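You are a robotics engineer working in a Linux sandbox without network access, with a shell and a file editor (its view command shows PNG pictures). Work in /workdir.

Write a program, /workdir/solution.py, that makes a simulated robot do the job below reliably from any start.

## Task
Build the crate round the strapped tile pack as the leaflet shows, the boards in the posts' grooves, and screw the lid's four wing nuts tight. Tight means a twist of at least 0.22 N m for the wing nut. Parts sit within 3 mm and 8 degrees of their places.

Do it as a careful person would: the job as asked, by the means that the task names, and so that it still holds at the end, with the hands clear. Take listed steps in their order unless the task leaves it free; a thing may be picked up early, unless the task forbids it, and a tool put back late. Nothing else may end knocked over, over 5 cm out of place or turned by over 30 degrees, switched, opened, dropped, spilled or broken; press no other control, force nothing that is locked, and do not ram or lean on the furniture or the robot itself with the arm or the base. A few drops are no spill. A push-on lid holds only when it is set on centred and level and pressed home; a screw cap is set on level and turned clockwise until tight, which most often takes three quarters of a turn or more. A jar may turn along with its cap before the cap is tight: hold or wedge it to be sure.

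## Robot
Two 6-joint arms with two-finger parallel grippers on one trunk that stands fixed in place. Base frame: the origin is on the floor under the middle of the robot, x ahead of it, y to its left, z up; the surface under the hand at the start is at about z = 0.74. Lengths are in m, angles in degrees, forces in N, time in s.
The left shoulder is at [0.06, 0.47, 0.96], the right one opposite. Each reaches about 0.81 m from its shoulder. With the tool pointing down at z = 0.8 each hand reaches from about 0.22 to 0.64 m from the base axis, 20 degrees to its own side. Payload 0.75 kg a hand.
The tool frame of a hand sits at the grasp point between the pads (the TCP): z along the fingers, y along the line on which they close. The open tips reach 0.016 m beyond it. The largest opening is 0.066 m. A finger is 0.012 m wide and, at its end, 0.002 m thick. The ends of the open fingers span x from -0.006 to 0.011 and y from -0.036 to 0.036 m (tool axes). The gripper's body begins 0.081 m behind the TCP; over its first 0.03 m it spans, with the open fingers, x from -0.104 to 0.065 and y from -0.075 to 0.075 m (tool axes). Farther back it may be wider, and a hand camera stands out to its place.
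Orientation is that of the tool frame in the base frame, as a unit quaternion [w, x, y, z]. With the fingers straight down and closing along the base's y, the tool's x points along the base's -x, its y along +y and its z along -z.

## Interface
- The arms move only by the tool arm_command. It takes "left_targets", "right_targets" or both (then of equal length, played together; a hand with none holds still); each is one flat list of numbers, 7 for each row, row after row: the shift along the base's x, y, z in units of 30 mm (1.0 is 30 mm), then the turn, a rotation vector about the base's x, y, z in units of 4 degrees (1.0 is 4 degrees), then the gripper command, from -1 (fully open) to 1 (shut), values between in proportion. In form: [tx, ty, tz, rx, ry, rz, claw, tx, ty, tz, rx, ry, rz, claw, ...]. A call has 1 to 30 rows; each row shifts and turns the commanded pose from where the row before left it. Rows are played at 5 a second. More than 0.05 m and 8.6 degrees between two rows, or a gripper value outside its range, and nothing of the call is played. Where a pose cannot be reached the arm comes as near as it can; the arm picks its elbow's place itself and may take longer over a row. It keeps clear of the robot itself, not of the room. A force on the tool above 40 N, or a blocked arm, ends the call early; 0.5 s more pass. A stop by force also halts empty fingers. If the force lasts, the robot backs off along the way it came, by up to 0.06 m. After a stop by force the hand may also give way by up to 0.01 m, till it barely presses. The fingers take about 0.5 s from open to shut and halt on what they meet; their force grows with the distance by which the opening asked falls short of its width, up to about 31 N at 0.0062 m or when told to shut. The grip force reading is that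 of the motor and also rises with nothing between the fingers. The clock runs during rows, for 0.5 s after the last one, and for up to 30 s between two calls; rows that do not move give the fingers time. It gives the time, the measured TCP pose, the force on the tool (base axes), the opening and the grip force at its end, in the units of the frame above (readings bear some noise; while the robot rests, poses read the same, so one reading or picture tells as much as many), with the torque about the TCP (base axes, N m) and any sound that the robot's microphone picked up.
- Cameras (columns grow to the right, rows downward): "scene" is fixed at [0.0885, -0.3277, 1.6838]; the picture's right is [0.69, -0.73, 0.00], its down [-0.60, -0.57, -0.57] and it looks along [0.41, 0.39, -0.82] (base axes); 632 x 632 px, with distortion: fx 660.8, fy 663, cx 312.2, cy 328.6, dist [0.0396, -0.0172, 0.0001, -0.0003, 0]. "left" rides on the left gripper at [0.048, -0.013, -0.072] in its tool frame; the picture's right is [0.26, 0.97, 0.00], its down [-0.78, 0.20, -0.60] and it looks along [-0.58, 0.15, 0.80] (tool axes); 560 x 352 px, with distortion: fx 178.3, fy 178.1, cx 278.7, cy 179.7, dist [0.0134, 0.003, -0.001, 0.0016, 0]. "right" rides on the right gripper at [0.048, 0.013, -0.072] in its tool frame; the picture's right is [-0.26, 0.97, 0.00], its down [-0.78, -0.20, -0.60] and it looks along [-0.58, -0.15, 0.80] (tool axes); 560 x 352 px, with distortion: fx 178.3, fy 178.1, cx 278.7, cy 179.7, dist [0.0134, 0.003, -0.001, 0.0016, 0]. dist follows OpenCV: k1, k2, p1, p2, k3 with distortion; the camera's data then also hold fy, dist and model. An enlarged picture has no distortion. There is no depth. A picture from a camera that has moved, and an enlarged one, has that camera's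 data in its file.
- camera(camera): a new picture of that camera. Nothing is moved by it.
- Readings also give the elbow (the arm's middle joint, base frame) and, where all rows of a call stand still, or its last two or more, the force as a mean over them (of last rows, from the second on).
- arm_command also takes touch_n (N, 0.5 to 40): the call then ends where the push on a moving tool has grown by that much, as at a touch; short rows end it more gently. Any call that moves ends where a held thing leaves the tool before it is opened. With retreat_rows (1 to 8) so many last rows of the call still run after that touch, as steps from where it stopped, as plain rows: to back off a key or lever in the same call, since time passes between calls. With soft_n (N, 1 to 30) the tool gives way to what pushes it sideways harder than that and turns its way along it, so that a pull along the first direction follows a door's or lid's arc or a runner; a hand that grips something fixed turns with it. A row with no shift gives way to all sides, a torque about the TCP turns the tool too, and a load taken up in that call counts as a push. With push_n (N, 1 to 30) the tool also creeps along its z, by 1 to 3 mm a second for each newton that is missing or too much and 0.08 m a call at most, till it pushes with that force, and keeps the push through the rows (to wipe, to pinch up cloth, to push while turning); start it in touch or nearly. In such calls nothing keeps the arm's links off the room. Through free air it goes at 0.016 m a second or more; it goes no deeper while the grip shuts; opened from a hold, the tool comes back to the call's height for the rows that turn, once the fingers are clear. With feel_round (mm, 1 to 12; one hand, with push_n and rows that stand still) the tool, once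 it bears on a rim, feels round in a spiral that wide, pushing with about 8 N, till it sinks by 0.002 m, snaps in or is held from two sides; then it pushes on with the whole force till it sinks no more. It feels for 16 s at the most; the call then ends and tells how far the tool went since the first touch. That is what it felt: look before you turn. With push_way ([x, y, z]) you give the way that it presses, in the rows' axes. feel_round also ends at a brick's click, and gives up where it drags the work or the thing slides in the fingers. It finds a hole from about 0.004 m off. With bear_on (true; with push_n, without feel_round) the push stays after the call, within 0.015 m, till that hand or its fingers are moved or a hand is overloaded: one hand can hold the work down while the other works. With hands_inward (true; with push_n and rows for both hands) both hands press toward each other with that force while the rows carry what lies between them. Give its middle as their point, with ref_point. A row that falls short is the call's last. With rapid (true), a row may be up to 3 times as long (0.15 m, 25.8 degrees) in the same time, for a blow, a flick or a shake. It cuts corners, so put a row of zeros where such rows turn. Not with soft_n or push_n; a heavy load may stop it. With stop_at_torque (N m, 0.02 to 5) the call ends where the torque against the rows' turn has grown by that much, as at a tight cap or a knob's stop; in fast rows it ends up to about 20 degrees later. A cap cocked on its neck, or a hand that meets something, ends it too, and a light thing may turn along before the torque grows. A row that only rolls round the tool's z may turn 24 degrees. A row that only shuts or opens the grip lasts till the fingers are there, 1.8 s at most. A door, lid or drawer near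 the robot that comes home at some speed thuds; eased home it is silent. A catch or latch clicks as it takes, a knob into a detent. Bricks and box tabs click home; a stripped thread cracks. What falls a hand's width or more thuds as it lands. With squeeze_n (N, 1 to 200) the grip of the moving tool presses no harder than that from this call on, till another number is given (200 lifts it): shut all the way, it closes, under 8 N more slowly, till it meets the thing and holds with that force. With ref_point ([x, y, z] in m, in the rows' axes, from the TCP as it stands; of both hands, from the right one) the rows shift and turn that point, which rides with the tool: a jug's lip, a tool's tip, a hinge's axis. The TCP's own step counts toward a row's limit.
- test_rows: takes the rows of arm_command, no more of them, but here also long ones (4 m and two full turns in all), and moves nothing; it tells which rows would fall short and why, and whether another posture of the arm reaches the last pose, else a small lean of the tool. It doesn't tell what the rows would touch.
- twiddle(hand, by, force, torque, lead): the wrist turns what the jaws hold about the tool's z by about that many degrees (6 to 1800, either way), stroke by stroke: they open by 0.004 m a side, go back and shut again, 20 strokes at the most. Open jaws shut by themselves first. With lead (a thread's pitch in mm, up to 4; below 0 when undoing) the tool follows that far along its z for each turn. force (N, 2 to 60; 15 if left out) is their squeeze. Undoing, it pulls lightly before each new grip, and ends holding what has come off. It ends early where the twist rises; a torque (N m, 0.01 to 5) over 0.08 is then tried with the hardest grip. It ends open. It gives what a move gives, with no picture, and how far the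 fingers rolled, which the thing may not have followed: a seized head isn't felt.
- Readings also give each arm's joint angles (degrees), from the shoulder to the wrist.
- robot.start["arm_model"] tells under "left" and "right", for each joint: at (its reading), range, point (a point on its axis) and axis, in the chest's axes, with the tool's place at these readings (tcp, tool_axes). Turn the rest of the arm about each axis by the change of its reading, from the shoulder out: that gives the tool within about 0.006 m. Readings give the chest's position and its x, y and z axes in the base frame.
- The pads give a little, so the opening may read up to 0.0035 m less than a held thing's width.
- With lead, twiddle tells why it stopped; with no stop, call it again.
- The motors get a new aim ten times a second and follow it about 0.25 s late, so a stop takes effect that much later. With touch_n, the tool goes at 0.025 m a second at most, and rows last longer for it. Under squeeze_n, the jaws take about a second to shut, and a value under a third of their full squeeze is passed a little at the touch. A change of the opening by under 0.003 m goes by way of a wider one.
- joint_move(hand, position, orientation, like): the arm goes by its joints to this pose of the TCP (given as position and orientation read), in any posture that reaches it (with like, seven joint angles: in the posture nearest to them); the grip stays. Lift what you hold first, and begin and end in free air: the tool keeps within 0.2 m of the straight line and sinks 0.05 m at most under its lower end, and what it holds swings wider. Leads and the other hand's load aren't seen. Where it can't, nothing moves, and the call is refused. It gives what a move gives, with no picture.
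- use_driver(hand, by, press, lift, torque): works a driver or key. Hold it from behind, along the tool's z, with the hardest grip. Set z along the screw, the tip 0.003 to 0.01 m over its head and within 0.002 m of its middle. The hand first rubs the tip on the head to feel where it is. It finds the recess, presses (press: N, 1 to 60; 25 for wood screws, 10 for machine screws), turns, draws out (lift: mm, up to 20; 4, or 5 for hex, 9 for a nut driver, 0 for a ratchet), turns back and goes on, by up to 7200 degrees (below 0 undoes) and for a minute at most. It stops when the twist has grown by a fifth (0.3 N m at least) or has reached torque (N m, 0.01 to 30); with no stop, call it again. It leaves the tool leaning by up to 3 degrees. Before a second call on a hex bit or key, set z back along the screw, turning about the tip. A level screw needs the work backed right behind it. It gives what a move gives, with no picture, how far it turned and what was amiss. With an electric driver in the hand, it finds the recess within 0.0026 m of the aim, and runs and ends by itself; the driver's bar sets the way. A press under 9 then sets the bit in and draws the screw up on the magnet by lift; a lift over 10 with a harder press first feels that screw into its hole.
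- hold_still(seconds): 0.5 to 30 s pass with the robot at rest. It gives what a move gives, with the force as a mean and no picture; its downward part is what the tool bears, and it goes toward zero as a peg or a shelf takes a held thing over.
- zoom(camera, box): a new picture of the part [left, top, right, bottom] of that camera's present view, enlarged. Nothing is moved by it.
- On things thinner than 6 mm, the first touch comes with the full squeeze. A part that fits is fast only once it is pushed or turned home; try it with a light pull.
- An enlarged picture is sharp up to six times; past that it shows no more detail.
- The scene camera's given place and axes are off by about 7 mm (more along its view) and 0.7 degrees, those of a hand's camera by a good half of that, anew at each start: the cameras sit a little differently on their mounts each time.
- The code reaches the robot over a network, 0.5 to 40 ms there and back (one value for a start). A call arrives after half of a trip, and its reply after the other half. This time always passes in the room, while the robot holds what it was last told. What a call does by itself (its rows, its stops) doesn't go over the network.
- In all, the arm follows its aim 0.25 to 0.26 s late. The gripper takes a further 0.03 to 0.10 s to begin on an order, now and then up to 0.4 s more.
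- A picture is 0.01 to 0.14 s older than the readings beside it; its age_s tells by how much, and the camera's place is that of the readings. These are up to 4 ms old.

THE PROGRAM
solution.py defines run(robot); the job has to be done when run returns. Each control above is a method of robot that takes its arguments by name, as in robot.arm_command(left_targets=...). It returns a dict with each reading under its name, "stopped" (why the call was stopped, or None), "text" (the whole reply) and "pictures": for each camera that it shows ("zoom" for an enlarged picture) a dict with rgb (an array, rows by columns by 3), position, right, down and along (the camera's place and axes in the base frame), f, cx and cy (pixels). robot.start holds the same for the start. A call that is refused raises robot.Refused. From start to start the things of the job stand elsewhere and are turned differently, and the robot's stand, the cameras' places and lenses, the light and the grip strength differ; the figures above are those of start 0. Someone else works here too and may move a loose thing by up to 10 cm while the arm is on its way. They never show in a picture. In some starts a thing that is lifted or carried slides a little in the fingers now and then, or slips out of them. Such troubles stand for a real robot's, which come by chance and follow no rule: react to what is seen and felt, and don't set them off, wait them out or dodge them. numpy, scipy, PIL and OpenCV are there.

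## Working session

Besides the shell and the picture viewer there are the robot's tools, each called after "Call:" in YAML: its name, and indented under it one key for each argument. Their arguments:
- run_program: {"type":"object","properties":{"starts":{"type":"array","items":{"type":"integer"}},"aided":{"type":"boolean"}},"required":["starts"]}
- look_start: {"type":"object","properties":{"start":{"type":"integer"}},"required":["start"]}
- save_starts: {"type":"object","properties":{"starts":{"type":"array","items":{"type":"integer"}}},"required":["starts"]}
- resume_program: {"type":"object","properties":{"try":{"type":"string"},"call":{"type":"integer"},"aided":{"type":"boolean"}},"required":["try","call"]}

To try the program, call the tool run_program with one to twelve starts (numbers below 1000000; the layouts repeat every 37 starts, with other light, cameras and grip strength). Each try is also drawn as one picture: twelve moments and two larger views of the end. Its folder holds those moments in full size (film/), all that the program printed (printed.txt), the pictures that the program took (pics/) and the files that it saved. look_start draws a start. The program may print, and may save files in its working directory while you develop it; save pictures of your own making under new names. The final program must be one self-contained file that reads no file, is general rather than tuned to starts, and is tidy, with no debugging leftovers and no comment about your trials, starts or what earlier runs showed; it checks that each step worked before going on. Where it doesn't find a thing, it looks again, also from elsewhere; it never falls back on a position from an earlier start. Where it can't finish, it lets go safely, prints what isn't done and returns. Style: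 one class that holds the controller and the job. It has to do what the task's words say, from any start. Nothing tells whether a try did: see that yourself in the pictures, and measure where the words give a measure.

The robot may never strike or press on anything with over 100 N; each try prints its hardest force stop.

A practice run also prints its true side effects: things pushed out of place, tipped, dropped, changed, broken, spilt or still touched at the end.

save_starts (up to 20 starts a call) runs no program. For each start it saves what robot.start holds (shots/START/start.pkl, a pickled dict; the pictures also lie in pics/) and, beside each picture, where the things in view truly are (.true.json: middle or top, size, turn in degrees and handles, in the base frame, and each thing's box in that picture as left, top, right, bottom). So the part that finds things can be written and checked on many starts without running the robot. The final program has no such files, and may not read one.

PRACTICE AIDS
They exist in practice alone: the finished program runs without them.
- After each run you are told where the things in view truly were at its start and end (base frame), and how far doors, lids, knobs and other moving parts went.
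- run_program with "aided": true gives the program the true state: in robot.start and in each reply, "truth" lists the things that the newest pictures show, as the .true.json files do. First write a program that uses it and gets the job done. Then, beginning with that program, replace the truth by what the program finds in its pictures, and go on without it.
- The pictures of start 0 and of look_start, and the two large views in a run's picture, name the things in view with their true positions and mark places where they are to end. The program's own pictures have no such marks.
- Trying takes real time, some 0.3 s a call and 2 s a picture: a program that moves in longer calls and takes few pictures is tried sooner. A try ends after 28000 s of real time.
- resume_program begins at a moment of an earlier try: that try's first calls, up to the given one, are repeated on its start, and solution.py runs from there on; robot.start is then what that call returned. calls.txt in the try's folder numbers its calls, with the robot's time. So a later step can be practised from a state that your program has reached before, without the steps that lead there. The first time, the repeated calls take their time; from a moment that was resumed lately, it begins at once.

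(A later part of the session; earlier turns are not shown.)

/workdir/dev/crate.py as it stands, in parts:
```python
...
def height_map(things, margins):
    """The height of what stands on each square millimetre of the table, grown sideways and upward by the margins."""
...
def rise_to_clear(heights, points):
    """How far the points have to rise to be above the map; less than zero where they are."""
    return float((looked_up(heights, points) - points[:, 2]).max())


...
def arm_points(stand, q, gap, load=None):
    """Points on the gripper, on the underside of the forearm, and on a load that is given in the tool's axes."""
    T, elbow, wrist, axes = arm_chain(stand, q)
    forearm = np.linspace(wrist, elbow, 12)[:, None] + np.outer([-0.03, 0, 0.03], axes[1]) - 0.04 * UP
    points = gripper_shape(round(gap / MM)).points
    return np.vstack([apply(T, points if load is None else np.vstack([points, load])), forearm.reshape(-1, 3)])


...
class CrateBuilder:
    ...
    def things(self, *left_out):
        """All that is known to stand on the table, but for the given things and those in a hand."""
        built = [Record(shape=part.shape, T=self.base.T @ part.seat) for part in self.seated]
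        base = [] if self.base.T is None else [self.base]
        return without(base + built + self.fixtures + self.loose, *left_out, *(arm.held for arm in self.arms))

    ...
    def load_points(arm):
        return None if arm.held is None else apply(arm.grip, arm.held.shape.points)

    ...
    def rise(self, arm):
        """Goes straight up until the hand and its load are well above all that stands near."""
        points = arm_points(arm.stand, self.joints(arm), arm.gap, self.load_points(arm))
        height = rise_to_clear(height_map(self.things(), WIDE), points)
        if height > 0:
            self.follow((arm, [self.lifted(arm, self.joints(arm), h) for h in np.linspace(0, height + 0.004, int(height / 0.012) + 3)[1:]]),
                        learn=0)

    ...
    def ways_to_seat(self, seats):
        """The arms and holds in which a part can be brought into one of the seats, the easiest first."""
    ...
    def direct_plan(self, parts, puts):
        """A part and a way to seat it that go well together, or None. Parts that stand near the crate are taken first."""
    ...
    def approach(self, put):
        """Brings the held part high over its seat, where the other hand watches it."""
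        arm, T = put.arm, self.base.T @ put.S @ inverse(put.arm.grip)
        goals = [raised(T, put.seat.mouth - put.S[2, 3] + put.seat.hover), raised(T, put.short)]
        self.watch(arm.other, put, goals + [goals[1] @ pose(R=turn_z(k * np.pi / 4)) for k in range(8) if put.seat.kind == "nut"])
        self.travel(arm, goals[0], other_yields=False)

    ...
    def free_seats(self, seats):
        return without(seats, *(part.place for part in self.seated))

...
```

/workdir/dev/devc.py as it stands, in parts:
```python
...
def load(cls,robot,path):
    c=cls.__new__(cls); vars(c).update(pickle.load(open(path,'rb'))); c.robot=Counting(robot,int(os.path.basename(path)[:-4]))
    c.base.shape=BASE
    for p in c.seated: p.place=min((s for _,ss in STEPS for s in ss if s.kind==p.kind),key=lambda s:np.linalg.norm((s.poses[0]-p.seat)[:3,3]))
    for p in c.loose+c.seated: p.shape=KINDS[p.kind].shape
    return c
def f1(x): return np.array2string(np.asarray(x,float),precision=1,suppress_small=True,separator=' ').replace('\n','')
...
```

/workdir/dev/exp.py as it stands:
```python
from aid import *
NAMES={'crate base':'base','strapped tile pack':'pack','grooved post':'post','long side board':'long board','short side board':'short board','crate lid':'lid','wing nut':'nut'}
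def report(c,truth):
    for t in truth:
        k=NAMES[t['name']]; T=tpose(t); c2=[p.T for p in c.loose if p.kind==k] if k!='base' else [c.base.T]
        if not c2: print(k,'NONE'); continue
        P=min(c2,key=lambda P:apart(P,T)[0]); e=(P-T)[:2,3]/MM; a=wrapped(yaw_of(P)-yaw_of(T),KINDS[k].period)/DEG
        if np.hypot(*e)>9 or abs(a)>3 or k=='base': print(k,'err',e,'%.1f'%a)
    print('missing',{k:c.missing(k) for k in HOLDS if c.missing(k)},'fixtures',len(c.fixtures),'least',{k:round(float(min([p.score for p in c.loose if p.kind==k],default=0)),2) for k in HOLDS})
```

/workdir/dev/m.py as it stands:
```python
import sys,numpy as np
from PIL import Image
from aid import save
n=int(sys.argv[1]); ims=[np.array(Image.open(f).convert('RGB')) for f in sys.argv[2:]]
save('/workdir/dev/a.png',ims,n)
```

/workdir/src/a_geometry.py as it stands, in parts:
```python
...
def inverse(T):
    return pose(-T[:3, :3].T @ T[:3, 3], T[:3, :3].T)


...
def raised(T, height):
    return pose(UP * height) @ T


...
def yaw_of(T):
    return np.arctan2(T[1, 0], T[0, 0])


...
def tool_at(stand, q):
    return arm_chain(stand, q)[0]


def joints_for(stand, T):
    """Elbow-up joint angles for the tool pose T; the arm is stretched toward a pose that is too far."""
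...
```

View /workdir/dev/a.png

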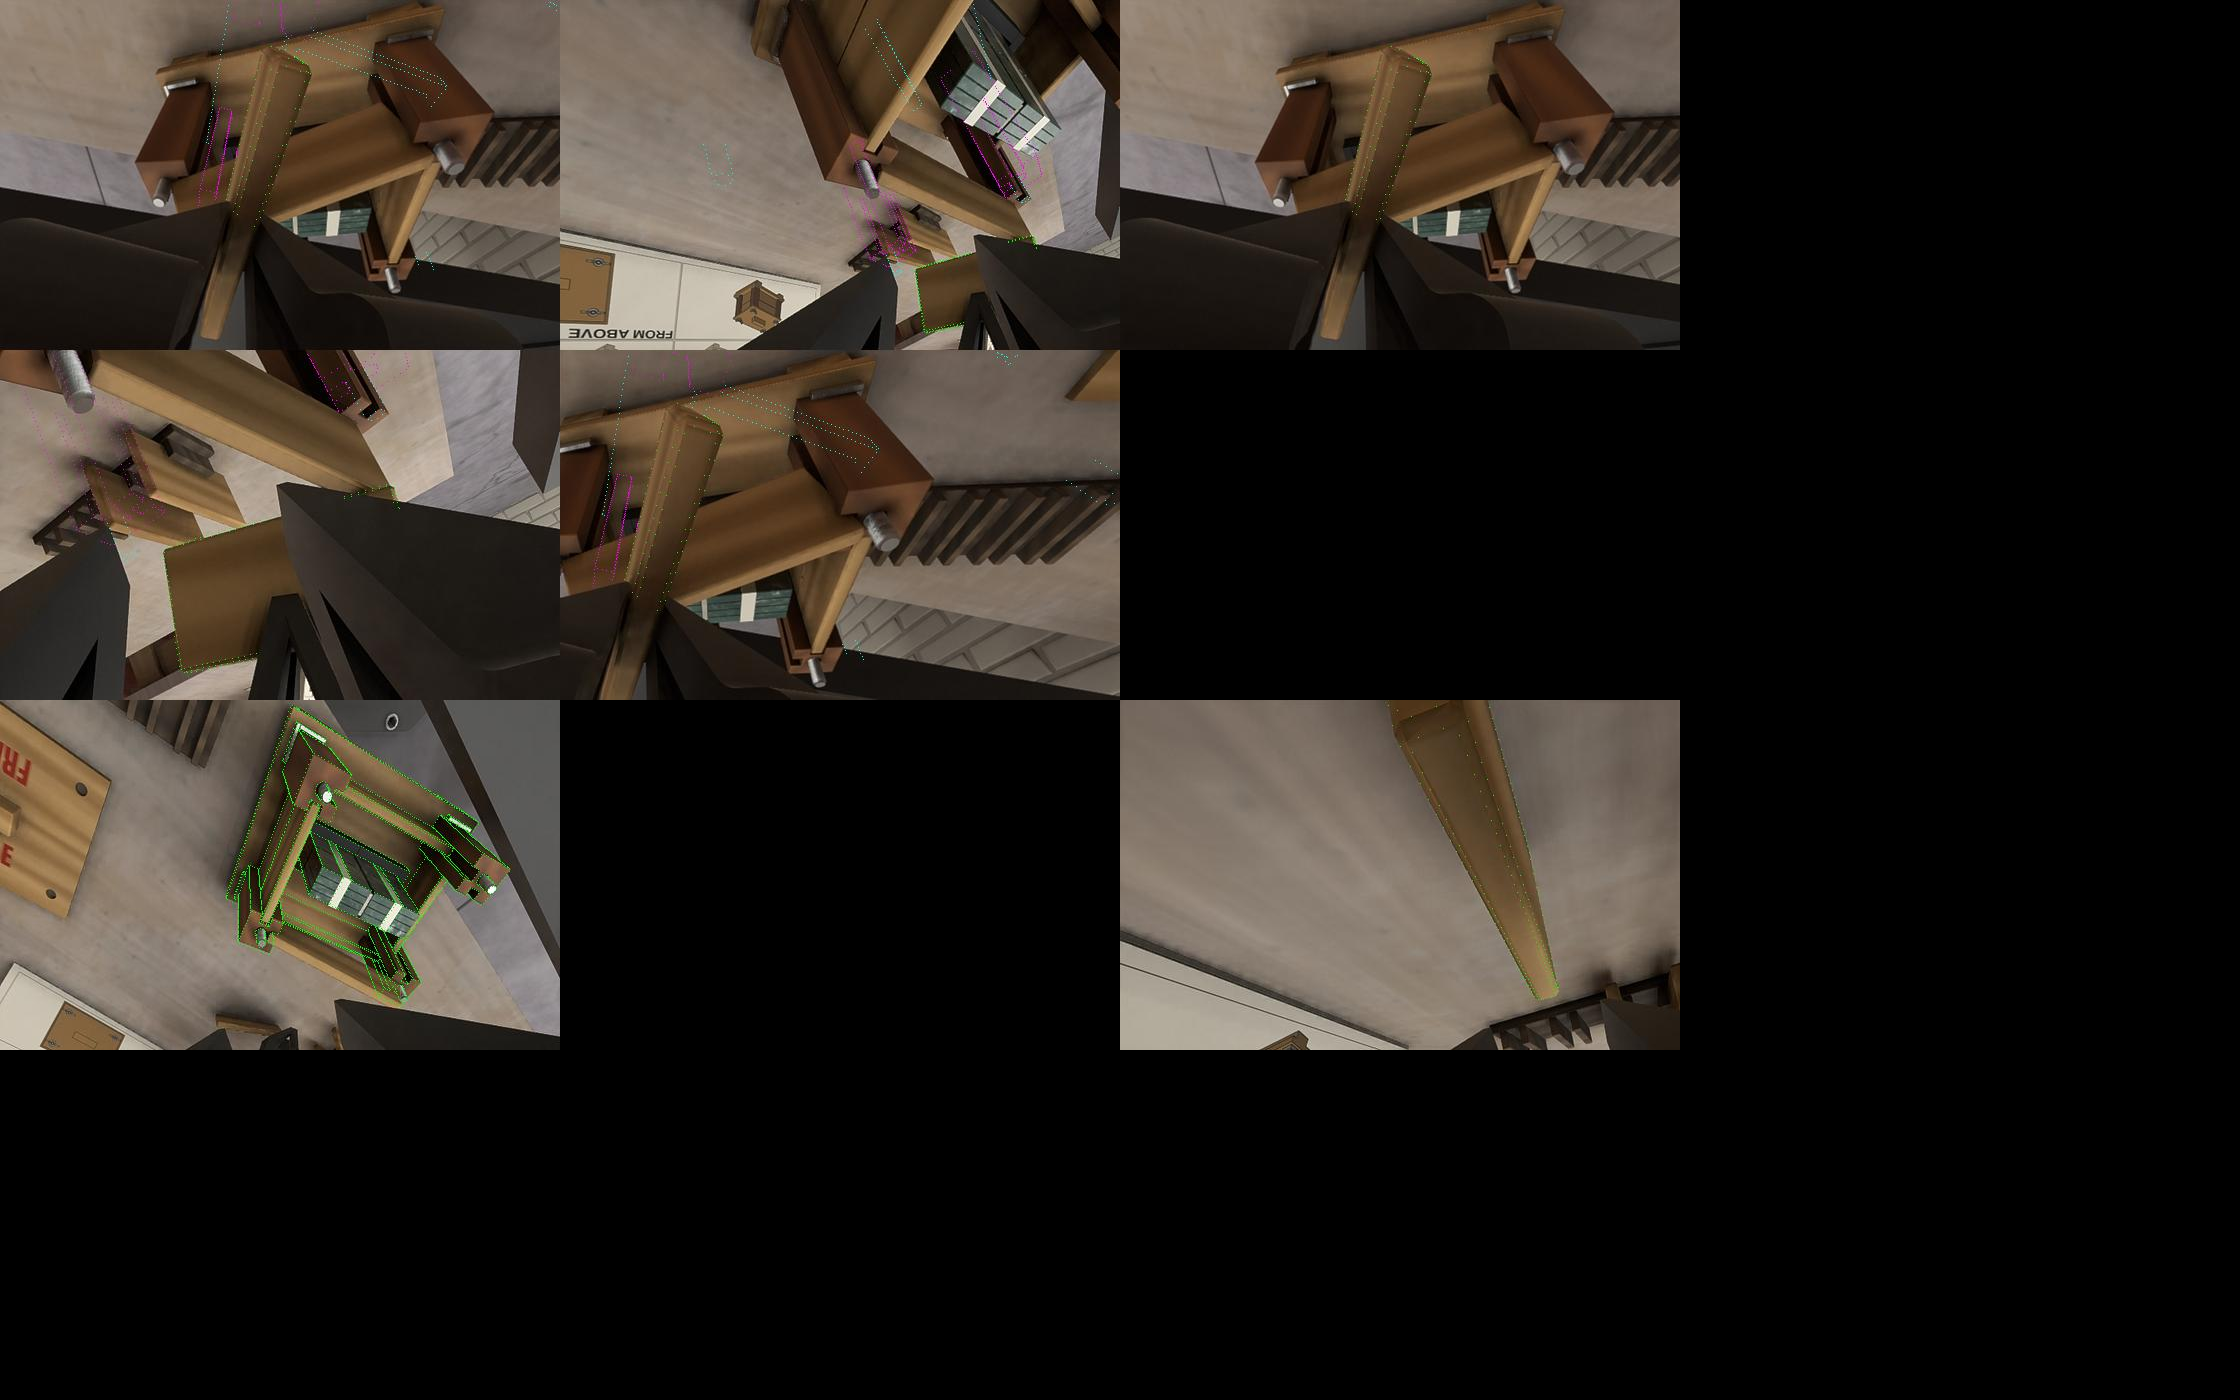

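```bash
cd /workdir; grep -n "" runs/042_start7/calls.txt | sed -n '703,711p' | cut -c1-400; ls runs/042_start7; cat > dev/t1.py <<'E'
from devc import *
class R:
    start={'time':1}; Refused=Exception
c=load(Dev,R(),'../runs/042_start7/ck/692.pkl')
seats=c.free_seats(STEPS[3][1]); seats=[s for s in seats if s.kind==seats[0].kind]
parts=[p for p in c.loose if p.kind=='short board']
plan=c.direct_plan(parts,c.ways_to_seat(seats)); arm=plan.put.arm
print(c.base.T[:2,3],yaw_of(c.base.T)/DEG,plan.part.T[:2,3],yaw_of(plan.part.T)/DEG,arm.trim/DEG)
arm.held,arm.hold,arm.grip=plan.part,plan.put.hold,inverse(plan.put.hold.G); arm.gap=0.007
arm.read=joints_for(arm.stand,raised(plan.part.T@arm.hold.G,0.03))-arm.offsets
paths=[]
def follow(*ps,**k):
    for a,p in ps:
        h=height_map(c.things(),(1,0)); hw=height_map(c.things(),WIDE)
        print(a.hand,len(p))
        for q in p:
            pts=arm_points(a.stand,q,a.gap,c.load_points(a))
            print('  ',f1(q/DEG),f1(tool_at(a.stand,q)[:3,3]/MM),'low %.0f'%(pts[:,2].min()/MM),'clear %.0f %.0f'%(-rise_to_clear(h,pts)/MM,-rise_to_clear(hw,pts)/MM))
        a.read=p[-1]-a.offsets
c.follow=follow
c.rise(arm); c.approach(plan.put)
E
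cd dev; python3 t1.py
```

```text
703:703 888.3 s arm_command
704:704 888.3 s zoom
705:705 892.8 s arm_command
706:706 899.4 s arm_command
707:707 900.1 s arm_command
708:708 900.1 s zoom
709:709 900.3 s zoom
710:710 900.4 s zoom
711:711 900.4 s zoom
calls.txt
ck
dbg
film.png
log.txt
printed.txt
solution.py
st
[0.35 0.02] -95.19141021710215 [0.51 0.05] 90.03443216078942 [-0.08 -0.11  0.33 -0.29 -0.44  0.03]
left 2
   [-38.   54.8  49.  -17.4  64.6  57.8] [509.6  50.7 825.3] low 776 clear 36 -2
   [-38.   54.4  48.7 -17.3  65.3  57.6] [509.6  50.7 831.6] low 782 clear 42 4
right 21
   [ 39.   59.1  43.6  49.2  52.1 -74.9] [511.2  48.4 866. ] low 849 clear 109 91
   [ 39.   56.8  41.1  47.5  54.7 -71.7] [512.7  50.5 904.7] low 888 clear 148 130
   [ 39.   54.6  38.5  45.7  57.4 -68.5] [512.6  50.7 943.1] low 926 clear 186 168
   [ 39.   52.3  35.9  43.9  60.  -65.3] [511.   48.9 981.2] low 964 clear 224 206
   [ 39.   50.   33.3  42.2  62.7 -62.1] [ 507.9   45.2 1018.7] low 1001 clear 261 178
   [ 39.   47.7  30.8  40.4  65.3 -58.9] [ 503.5   39.7 1055.5] low 1038 clear 298 194
   [ 39.   47.7  30.8  40.4  65.3 -58.9] [ 503.5   39.7 1055.5] low 1038 clear 298 194
   [ 39.8  41.6  39.8  39.6  63.5 -56. ] [ 486.5   32.6 1063.9] low 1047 clear 231 194
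   [ 40.6  35.5  48.8  38.8  61.6 -53.1] [ 466.8   22.7 1070.1] low 1053 clear 230 196
   [ 41.4  29.4  57.8  38.   59.8 -50.3] [ 445.     9.9 1073.8] low 1056 clear 215 178
   [ 42.2  23.2  66.8  37.2  57.9 -47.4] [ 421.1   -5.7 1074.8] low 1056 clear 209 173
   [ 43.   17.1  75.8  36.4  56.  -44.6] [ 395.6  -23.9 1072.9] low 1054 clear 186 159
   [ 43.8  11.   84.8  35.6  54.2 -41.7] [ 368.8  -44.6 1068.1] low 1048 clear 176 144
   [ 44.6   4.8  93.8  34.8  52.3 -38.9] [ 340.9  -67.6 1060.2] low 1040 clear 175 150
   [ 44.6   4.8  93.8  34.8  52.3 -38.9] [ 340.9  -67.6 1060.2] low 1040 clear 175 150
   [ 44.6   5.7  96.6  36.7  49.4 -41.8] [ 341.1  -67.  1040.3] low 1020 clear 155 130
   [ 44.6   6.5  99.5  38.6  46.5 -44.7] [ 340.9  -67.6 1020.2] low 1000 clear 135 110
   [ 44.6   6.5  99.5  38.6  46.5 -44.7] [ 340.9  -67.6 1020.2] low 1000 clear 135 110
   [ 44.6   7.9 101.9  41.2  43.6 -48.4] [341.  -66.9 999. ] low 979 clear 114 89
   [ 44.6   9.2 104.4  43.9  40.7 -52.1] [340.9 -67.6 977.6] low 957 clear 92 67
   [ 44.6   9.2 104.4  43.9  40.7 -52.1] [340.9 -67.6 977.6] low 957 clear 92 67
left 29
   [-38.   53.5  45.2 -17.   69.1  56.4] [512.1  48.  859. ] low 810 clear 70 31
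   [-38.   52.5  41.7 -16.7  72.9  55.3] [513.4  46.7 886.6] low 837 clear 97 58
   [-38.   51.6  38.3 -16.4  76.7  54.1] [513.4  46.6 914.3] low 864 clear 124 85
   [-38.   50.7  34.8 -16.   80.5  53. ] [512.1  48.  941.8] low 892 clear 152 112
   [-38.   49.8  31.3 -15.7  84.3  51.8] [509.7  50.6 969.1] low 919 clear 179 138
   [-38.   49.8  31.3 -15.7  84.3  51.8] [509.7  50.6 969.1] low 919 clear 179 138
   [-38.4  49.2  32.5 -15.6  85.3  56.1] [502.   51.5 968.1] low 919 clear 157 120
   [-38.8  48.5  33.6 -15.5  86.3  60.4] [494.4  52.5 967.2] low 917 clear 155 119
   [-39.2  47.9  34.7 -15.4  87.2  64.7] [486.7  53.7 966.4] low 916 clear 144 119
   [-39.6  47.3  35.9 -15.3  88.2  69. ] [479.   55.1 965.7] low 914 clear 143 121
   [-40.1  46.6  37.  -15.2  89.2  73.2] [471.3  56.6 965.1] low 913 clear 146 123
   [-40.5  46.   38.2 -15.   90.1  77.5] [463.6  58.3 964.6] low 912 clear 146 95
   [-40.9  45.4  39.3 -14.9  91.1  81.8] [455.9  60.  964.2] low 911 clear 145 80
   [-41.3  44.7  40.4 -14.8  92.1  86.1] [448.2  62.  964. ] low 911 clear 113 67
   [-41.7  44.1  41.6 -14.7  93.   90.4] [440.5  64.1 963.8] low 911 clear 93 25
   [-42.1  43.5  42.7 -14.6  94.   94.7] [432.9  66.3 963.8] low 910 clear 88 23
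   [-42.5  42.8  43.9 -14.4  95.   99. ] [425.2  68.6 963.8] low 910 clear 44 23
   [-42.9  42.2  45.  -14.3  95.9 103.3] [417.6  71.1 964. ] low 911 clear 43 5
   [-43.3  41.6  46.1 -14.2  96.9 107.6] [410.   73.7 964.3] low 911 clear 43 6
   [-43.7  41.   47.3 -14.1  97.9 111.8] [402.4  76.5 964.7] low 912 clear 43 6
   [-44.1  40.3  48.4 -14.   98.9 116.1] [394.9  79.3 965.1] low 913 clear 26 7
   [-44.5  39.7  49.6 -13.9  99.8 120.4] [387.4  82.3 965.7] low 914 clear 27 8
   [-44.9  39.1  50.7 -13.7 100.8 124.7] [380.   85.4 966.4] low 915 clear 28 9
   [-45.3  38.4  51.8 -13.6 101.8 129. ] [372.6  88.7 967.3] low 917 clear 28 10
   [-45.8  37.8  53.  -13.5 102.7 133.3] [365.2  92.  968.2] low 918 clear 29 9
   [-46.2  37.2  54.1 -13.4 103.7 137.6] [358.   95.4 969.2] low 920 clear 48 11
   [-46.2  37.2  54.1 -13.4 103.7 137.6] [358.   95.4 969.2] low 920 clear 48 11
   [-46.2  37.4  57.1 -13.2 100.5 138.3] [358.   95.4 951.2] low 902 clear 30 -7
   [-46.2  37.4  57.1 -13.2 100.5 138.3] [358.   95.4 951.2] low 902 clear 30 -7
```

```bash
cd /workdir; for s in 11 26 14 1; do echo $s; awk '/PLAN nut/{f=1} f' runs/042_start$s/log.txt | grep "measure\|align\|stroke\|tight\|seated\|TROUB" | cut -c1-170 | tail -n $([ $s = 1 ] && echo 34 || echo 26); done
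```

```text
11
750 908s measure [-2.  -0.9 -0.5][-0.   0.4  0.2] 0.47/640 | [-0.1 -0.4 -0.7][-0.3 -0.  -0. ] 0.51/236 | [-0.5 -0.2 -0. ][ 0.   0.2 -0.1] 0.68/834 cam [0. 0. 0.][0. 0. 0.
750 908s align [[ 2.4 -1.7 18.6]]
757 914s measure [-1.  -0.2 -0.1][-0.   0.2  0.1] 0.49/630 | [-0.1 -0.5 -0.7][-0.4 -0.  -0.1] 0.49/282 | [0.4 0.6 0.5][ 0.   0.1 -0.3] 0.68/789 cam [0. 0. 0.][0. 0. 0.]
757 914s align [[ 0.3 -0.7  4. ]]
762 917s measure [-0.3 -0.3  0. ][-0.1  0.   0.1] 0.51/627 | [-0.  -0.2 -0.5][-0.1  0.  -0. ] 0.49/284 | [0.8 0.6 0.2][-0.1  0.1 -0.4] 0.67/753 cam [0. 0. 0.][0. 0. 0.]
762 917s align [[ 1.1 -1.  -2.7]]
767 933s stroke [-1.8 -3.  20.3] q5 144 twist 0.08 gap 25.8 
771 942s stroke [-1.4 -2.6 20.1] q5 145 twist 0.05 gap 26.1 
775 952s stroke [-1.5 -2.9 20.4] q5 145 twist 0.08 gap 26.4 
779 961s stroke [ 0.6 -2.7 22.7] q5 144 twist 0.07 gap 25.7 
783 970s stroke [ 0.2 -2.4 22.8] q5 145 twist 0.04 gap 25.9 
787 980s stroke [-0.2 -2.5 24.5] q5 145 twist 0.11 gap 26.1 
791 988s stroke [ 0.1 -3.3 24.4] q5 145 twist 0.09 gap 26.0 
795 997s stroke [ 0.9 -2.8 24.8] q5 145 twist 0.10 gap 26.2 
799 1005s stroke [ 0.  -3.1 23.5] q5 145 twist 0.01 gap 25.8 
803 1014s stroke [ 0.9 -2.7 23.9] q5 145 twist 0.12 gap 26.1 
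807 1022s stopped stopped in row 5 (right hand): the torque grew by the amount asked; the commanded pose is now the measured one
807 1022s stroke [ 1.  -3.1 22.8] q5 11 twist -0.06 gap 25.9 stopped in row 5 (right hand): the torque grew by the amount asked; the commanded pose is now the measured on
808 1027s tight 0.6313772310904255 0.07951819039180806
815 1035s measure [-0.1  1.9 -0.5][-0.1  0.1  1.6] 0.06/279 | [-2.7 -1.4  0.3][-0.4  0.4  2. ] 0.40/480 | [ 0.3 -1.5  1.3][-0.6 -0.5 -0.9] 0.09/656 cam [0. 0. 0.][0. 0. 0
815 1035s TROUBLE the crate is not where it was ['<lambda>', 'fill_seat', 'screw_on', 'measure', 'lose']
830 1070s TROUBLE the crate is not to be seen ['search', 'find_crate']
844 1105s TROUBLE the crate is not to be seen ['search', 'find_crate']
858 1139s TROUBLE the crate is not to be seen ['search', 'find_crate']
872 1173s TROUBLE the crate is not to be seen ['search', 'find_crate']
874 1183s seated 15 cpu 163
26
1005 1215s stroke [ 1.3  0.5 33. ] q5 141 twist 0.07 gap 25.7 
1009 1224s stroke [ 0.1  0.3 30.8] q5 140 twist 0.05 gap 25.7 
1013 1234s stroke [ 0.9 -0.3 31.7] q5 141 twist 0.03 gap 26.0 
1017 1244s stroke [ 0.6  1.1 32.2] q5 141 twist 0.03 gap 26.1 
1021 1254s stroke [ 0.2  0.4 31.7] q5 140 twist 0.07 gap 26.1 
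1025 1263s stroke [ 0.7 -0.4 30.4] q5 141 twist 0.06 gap 26.0 
1029 1273s stroke [ 0.2  0.  30.4] q5 141 twist 0.09 gap 26.0 
1033 1283s stroke [ 0.8  0.4 31.4] q5 140 twist 0.06 gap 25.6 
1037 1293s stroke [ 0.6  0.1 31.6] q5 141 twist 0.05 gap 25.9 
1041 1302s stroke [ 0.7  0.2 30.2] q5 140 twist 0.08 gap 25.8 
1045 1312s stroke [-0.4 -1.2 30.1] q5 140 twist 0.08 gap 25.9 
1049 1321s stroke [ 0.6 -0.  31.6] q5 140 twist 0.06 gap 25.9 
1053 1331s stroke [ 0.3  0.3 31.3] q5 141 twist 0.07 gap 26.2 
1057 1341s stroke [ 0.6  0.2 31.2] q5 140 twist 0.05 gap 26.0 
1061 1350s stroke [ 0.   0.8 32. ] q5 140 twist 0.07 gap 26.0 
1065 1360s stroke [-0.3 -0.2 30. ] q5 141 twist 0.02 gap 26.0 
1069 1370s stroke [ 0.5  0.2 31.1] q5 141 twist 0.08 gap 25.9 
1073 1380s stroke [ 0.2 -0.4 30.8] q5 140 twist 0.05 gap 25.9 
1073 1380s TROUBLE the nut does not get tight ['<lambda>', 'fill_seat', 'screw_on', 'tighten']
1077 1392s TROUBLE the nut is not where it was ['<lambda>', 'fill_seat', 'pick', 'grasp', 'refit', 'lose']
1082 1402s stopped stopped in row 21 (right hand): the force on the tool passed its limit at 49 N (the readings are from after the stop); the commanded pose is now the me
1082 1402s TROUBLE the right arm was stopped on its way ['<lambda>', 'fill_seat', 'pick', 'hover', 'travel']
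1103 1432s measure [-0.1 -0.6 -0.5][ 0.1 -0.1  1.8] 0.09/653 | [-0.4 -0.2  0.2][-0.3  0.1 -0. ] 0.47/232 | [ 0.2  0.1 -0.9][ 0.5  0.3 -0.2] 0.05/708 cam [0. 0. 0.][0. 0. 
1103 1432s TROUBLE the crate is not where it was ['<lambda>', 'fill_seat', 'enter', 'measure', 'lose']
1127 1485s TROUBLE the crate is not to be seen ['search', 'find_crate']
1129 1495s seated 15 cpu 146
14
777 999s measure [ 4.5 -0.1  0.4][-0.  -0.1  0.2] 0.52/696 | [-0.3  0.1 -0.2][ 0.3  0.1 -0.1] 0.44/342 | [-3.7 -0.5  0.3][-0.2  0.2  0.6] 0.61/735 cam [0. 0. 0.][0. 0. 0.
777 999s align [[ 4.3 -1.5 17.1]]
785 1006s measure [ 1.8  0.7 -1.1][-0.2  0.4 -0.5] 0.33/678 | [-0.2  1.  -1.2][ 1.9  0.  -0.1] 0.45/358 | [ 0.1 -0.7  1. ][-0.5 -0.3  0.2] 0.49/751 cam [0. 0. 0.][0. 0. 0
785 1006s TROUBLE the crate is not where it was ['<lambda>', 'fill_seat', 'enter', 'measure', 'lose']
811 1061s TROUBLE the crate is not to be seen ['search', 'find_crate']
824 1088s TROUBLE the crate is not to be seen ['search', 'find_crate']
837 1116s TROUBLE the crate is not to be seen ['search', 'find_crate']
850 1144s TROUBLE the crate is not to be seen ['search', 'find_crate']
852 1154s seated 14 cpu 150
1
1233 1405s measure [-0.4 -0.  -0.4][0.  0.2 0.1] 0.57/543 | [ 0.1 -0.2 -0.4][-0.3 -0.  -0.1] 0.45/380 | [-0.1  1.1  1.1][-0.1  0.   0.1] 0.67/692 cam [0. 0. 0.][0. 0. 0.]
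1233 1405s align [[ 0.  -0.1  5.3]]
1238 1407s measure [-0.5  0.  -0.7][0.  0.2 0.1] 0.56/525 | [ 0.1 -0.1 -0.3][ 0.  -0.  -0.1] 0.46/382 | [-0.2  1.2  0.7][-0.1  0.   0. ] 0.65/684 cam [0. 0. 0.][0. 0. 0.]
1238 1407s align [[-0.6  0.2 -1.6]]
1243 1414s measure [-0.7 -0.1 -0.8][0.  0.2 0. ] 0.57/525 | [ 0.1 -0.2 -0.5][-0.  -0.1 -0.1] 0.47/378 | [-0.3  1.   0.7][-0.1  0.1 -0. ] 0.65/684 cam [0. 0. 0.][0. 0. 0.]
1243 1414s align [[-0.7  0.2 -1.5]]
1248 1417s measure [-1.9 -0.4 -0.7][0.  0.4 0. ] 0.57/554 | [ 0.1 -0.1 -0.3][-0.  -0.  -0.1] 0.46/378 | [-1.   0.4 -0. ][-0.1  0.3 -0. ] 0.65/725 cam [0. 0. 0.][0. 0. 0.]
1248 1417s align [[-0.3  0.9  7.8]]
1249 1420s TROUBLE the nut does not go in ['<lambda>', 'fill_seat', 'enter']
1276 1460s measure [-0.7  0.   0.3][-0.2  0.4  0. ] 0.56/584 | [ 0.1 -0.2 -0.3][-0.1 -0.1 -0.1] 0.50/370 | [-0.   1.1  1.1][-0.3  0.2 -0. ] 0.67/714 cam [0. 0. 0.][0. 0. 
1276 1460s align [[ 0.9 -3.5 18.3]]
1287 1474s measure [-2.1 -1.9  1.2][ 0.   0.1 -0.3] 0.59/462 | [ 0.  -0.6 -0.9][-1.2  0.  -0. ] 0.47/368 | [-2.6 -0.7  2.3][ 0.1 -0.  -0.5] 0.64/690 cam [0. 0. 0.][0. 0. 
1287 1474s align [[0.1 1.7 4.6]]
1298 1487s measure [-1.5 -0.7  0.1][-0.1  0.3 -0.1] 0.56/513 | [-0.  -0.4 -0.8][-0.3  0.  -0.1] 0.47/384 | [-1.5  0.2  0.7][-0.1  0.2 -0.3] 0.65/705 cam [0. 0. 0.][0. 0. 
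1298 1487s align [[-0.5  0.1  4.8]]
1303 1490s measure [-0.5  0.7 -0.1][0.  0.3 0.1] 0.58/532 | [ 0.   0.  -0.1][ 0.5 -0.  -0.1] 0.48/386 | [-0.7  1.3  0.5][-0.1  0.1 -0.1] 0.67/683 cam [0. 0. 0.][0. 0. 0.]
1303 1490s align [[-0.  -0.2 -2.4]]
1308 1505s stroke [ 4.1 -6.3 17.4] q5 145 twist 0.12 gap 26.5 
1312 1514s stroke [-6.6  3.4 22.7] q5 145 twist 0.08 gap 25.2 
1316 1523s stroke [ 2.9 -3.8 17.3] q5 144 twist 0.06 gap 25.6 
1320 1532s stroke [ 0.9 -2.6 17.2] q5 145 twist 0.04 gap 26.5 
1324 1541s stroke [-1.7 -0.5 19.1] q5 145 twist 0.03 gap 26.5 
1328 1550s stroke [-1.5 -1.3 20. ] q5 145 twist 0.05 gap 26.2 
1332 1559s stroke [-3.7  0.6 19.7] q5 144 twist 0.01 gap 26.7 
1336 1567s stroke [-4.9  0.9 19.4] q5 144 twist 0.03 gap 25.5 
1340 1576s stroke [-4.1  0.3 18.6] q5 145 twist 0.02 gap 25.7 
1344 1584s stroke [-4.2  0.3 18.5] q5 145 twist 0.08 gap 25.7 
1348 1592s stopped stopped in row 6 (right hand): the torque grew by the amount asked; the commanded pose is now the measured one
1348 1592s stroke [ 2.  -0.6 28.9] q5 13 twist -0.04 gap 25.9 stopped in row 6 (right hand): the torque grew by the amount asked; the commanded pose is now the measured o
1349 1596s tight 0.4774362510120795 0.04541242495297656
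1356 1605s measure [0.7 0.7 0.3][-0.2  0.1  0.8] 0.04/1580 | [ 2.2 -0.5 -0.1][ 0. -0.  3.] 0.09/474 | [ 2.8  1.1 -0.1][ 0.6 -0.6 -0.9] 0.06/917 cam [0. 0. 0.][0. 0. 0.]
1356 1605s TROUBLE the crate is not where it was ['<lambda>', 'fill_seat', 'screw_on', 'measure', 'lose']
1372 1650s TROUBLE the crate is not to be seen ['search', 'find_crate']
1374 1660s seated 15 cpu 197
```

```bash
cd /workdir; awk '$1>=711' runs/042_start9/log.txt | cut -c1-150 | head -30; grep -h "refit.*board" runs/042_start*/log.txt | sed 's/.*] //' | cut -d/ -f1 | sort | head -30 | tr '\n' ' '; ls runs/042_start9/dbg | tail -3; cd dev; python3 m.py 2 ../runs/042_start9/dbg/0713_refit.jpg ../runs/042_start9/dbg/0714_refit.jpg 2>/dev/null || python3 m.py 1 $(ls ../runs/042_start9/dbg/*refit.jpg | tail -1)
```

```text
711 884s measure [-0.2  0.3  0.2][ 0.1  0.1 -0.1] 0.41/740 | [-0.2 -3.1 -1.1][-3.6 -0.3  0.3] 0.43/740 | [-0.3  0.2  0.2][ 0.3 -0.3 -0. ] 0.59/511 | [
711 884s seated [-0.3 -3.4 -0.9][-3.6 -0.2  0.4] 0.43
711 884s PLAN long board left tilt 10 [  0. -55.  80.] from [488.9 233.6] short 0 cost 4.7
713 889s refit long board [-1.2 -1.5  0.4][0.1 0.1 2. ] 0.22/0.00/272
713 889s TROUBLE the long board is not where it was ['<lambda>', 'fill_seat', 'pick', 'grasp', 'refit', 'lose']
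724 902s stock long board [341.4 106.3  -5.7] wide 0.24/0.00 close 0.19/0.00 n 0.57
737 916s stock long board [361.  647.7   0. ] wide 0.28/0.00 close 0.36/0.00 n 0.63
740 918s stock long board [479.4 696.  -88.9] wide 0.33/0.07 close 0.25/0.05 n 0.63
741 918s stock long board [349.7 718.9   0. ] wide 0.24/0.00 close 0.20/0.00 n 0.63
747 926s stock long board [346.3 -87.9  -5.5] wide 0.30/0.00 close 0.19/0.00 n 0.48
748 926s stock long board [ 467.  -336.2   85. ] wide 0.24/0.00 close 0.13/0.00 n 0.63
753 930s stock long board [450.8 152.    5.6] wide 0.27/0.00 close 0.25/0.00 n 0.54
760 937s stock long board [ 562.1 -444.2   -5.3] wide 0.25/0.00 close 0.21/0.00 n 0.45
770 949s stock long board [334.3 123.1  -5.6] wide 0.37/0.07 close 0.37/0.07 n 0.59
785 975s stock long board [ 458.1 -336.5   84.6] wide 0.24/0.00 close 0.15/0.00 n 0.61
819 1016s stock long board [401.8 730.1 -79.4] wide 0.32/0.00 close 0.12/0.00 n 0.54
820 1016s stock long board [382.7 708.2 -73.8] wide 0.25/0.00 close 0.26/0.00 n 0.63
826 1023s stock long board [358.6 -89.5  -5.7] wide 0.24/0.00 close 0.21/0.00 n 0.60
831 1028s stock long board [419.1 140.3   5.7] wide 0.25/0.00 close 0.23/0.00 n 0.37
840 1039s TROUBLE not all parts are to be seen: long board ['search', 'survey']
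851 1050s stock long board [331.7 107.4  -5.6] wide 0.26/0.00 close 0.20/0.02 n 0.59
866 1067s stock long board [476.7 696.2 -88.9] wide 0.31/0.06 close 0.26/0.05 n 0.63
867 1067s stock long board [290.2 719.7  -0.2] wide 0.23/0.00 close 0.22/0.00 n 0.63
873 1074s stock long board [355.8 -88.7  -5.4] wide 0.31/0.00 close 0.17/0.00 n 0.42
874 1074s stock long board [ 467.2 -336.2   85. ] wide 0.25/0.00 close 0.13/0.00 n 0.63
885 1085s stock long board [ 546.1 -443.1   -5.4] wide 0.25/0.00 close 0.20/0.01 n 0.49
895 1097s stock long board [334.7 122.5  -5.6] wide 0.37/0.08 close 0.37/0.06 n 0.59
910 1124s stock long board [ 458.2 -337.    84.5] wide 0.23/0.00 close 0.15/0.00 n 0.61
944 1164s stock long board [383.8 708.  -73.8] wide 0.33/0.00 close 0.30/0.00 n 0.63
945 1164s stock long board [402.3 732.2 -79.4] wide 0.32/0.00 close 0.12/0.00 n 0.55
0.03 0.14 0.22 0.33 0.34 0.34 0.35 0.36 0.36 0.37 0.37 0.38 0.38 0.39 0.39 0.39 0.39 0.40 0.40 0.41 0.41 0.41 0.41 0.42 0.42 0.42 0.42 0.42 0.42 0.42 0703_measure.jpg
0711_measure.jpg
0713_refit.jpg
```

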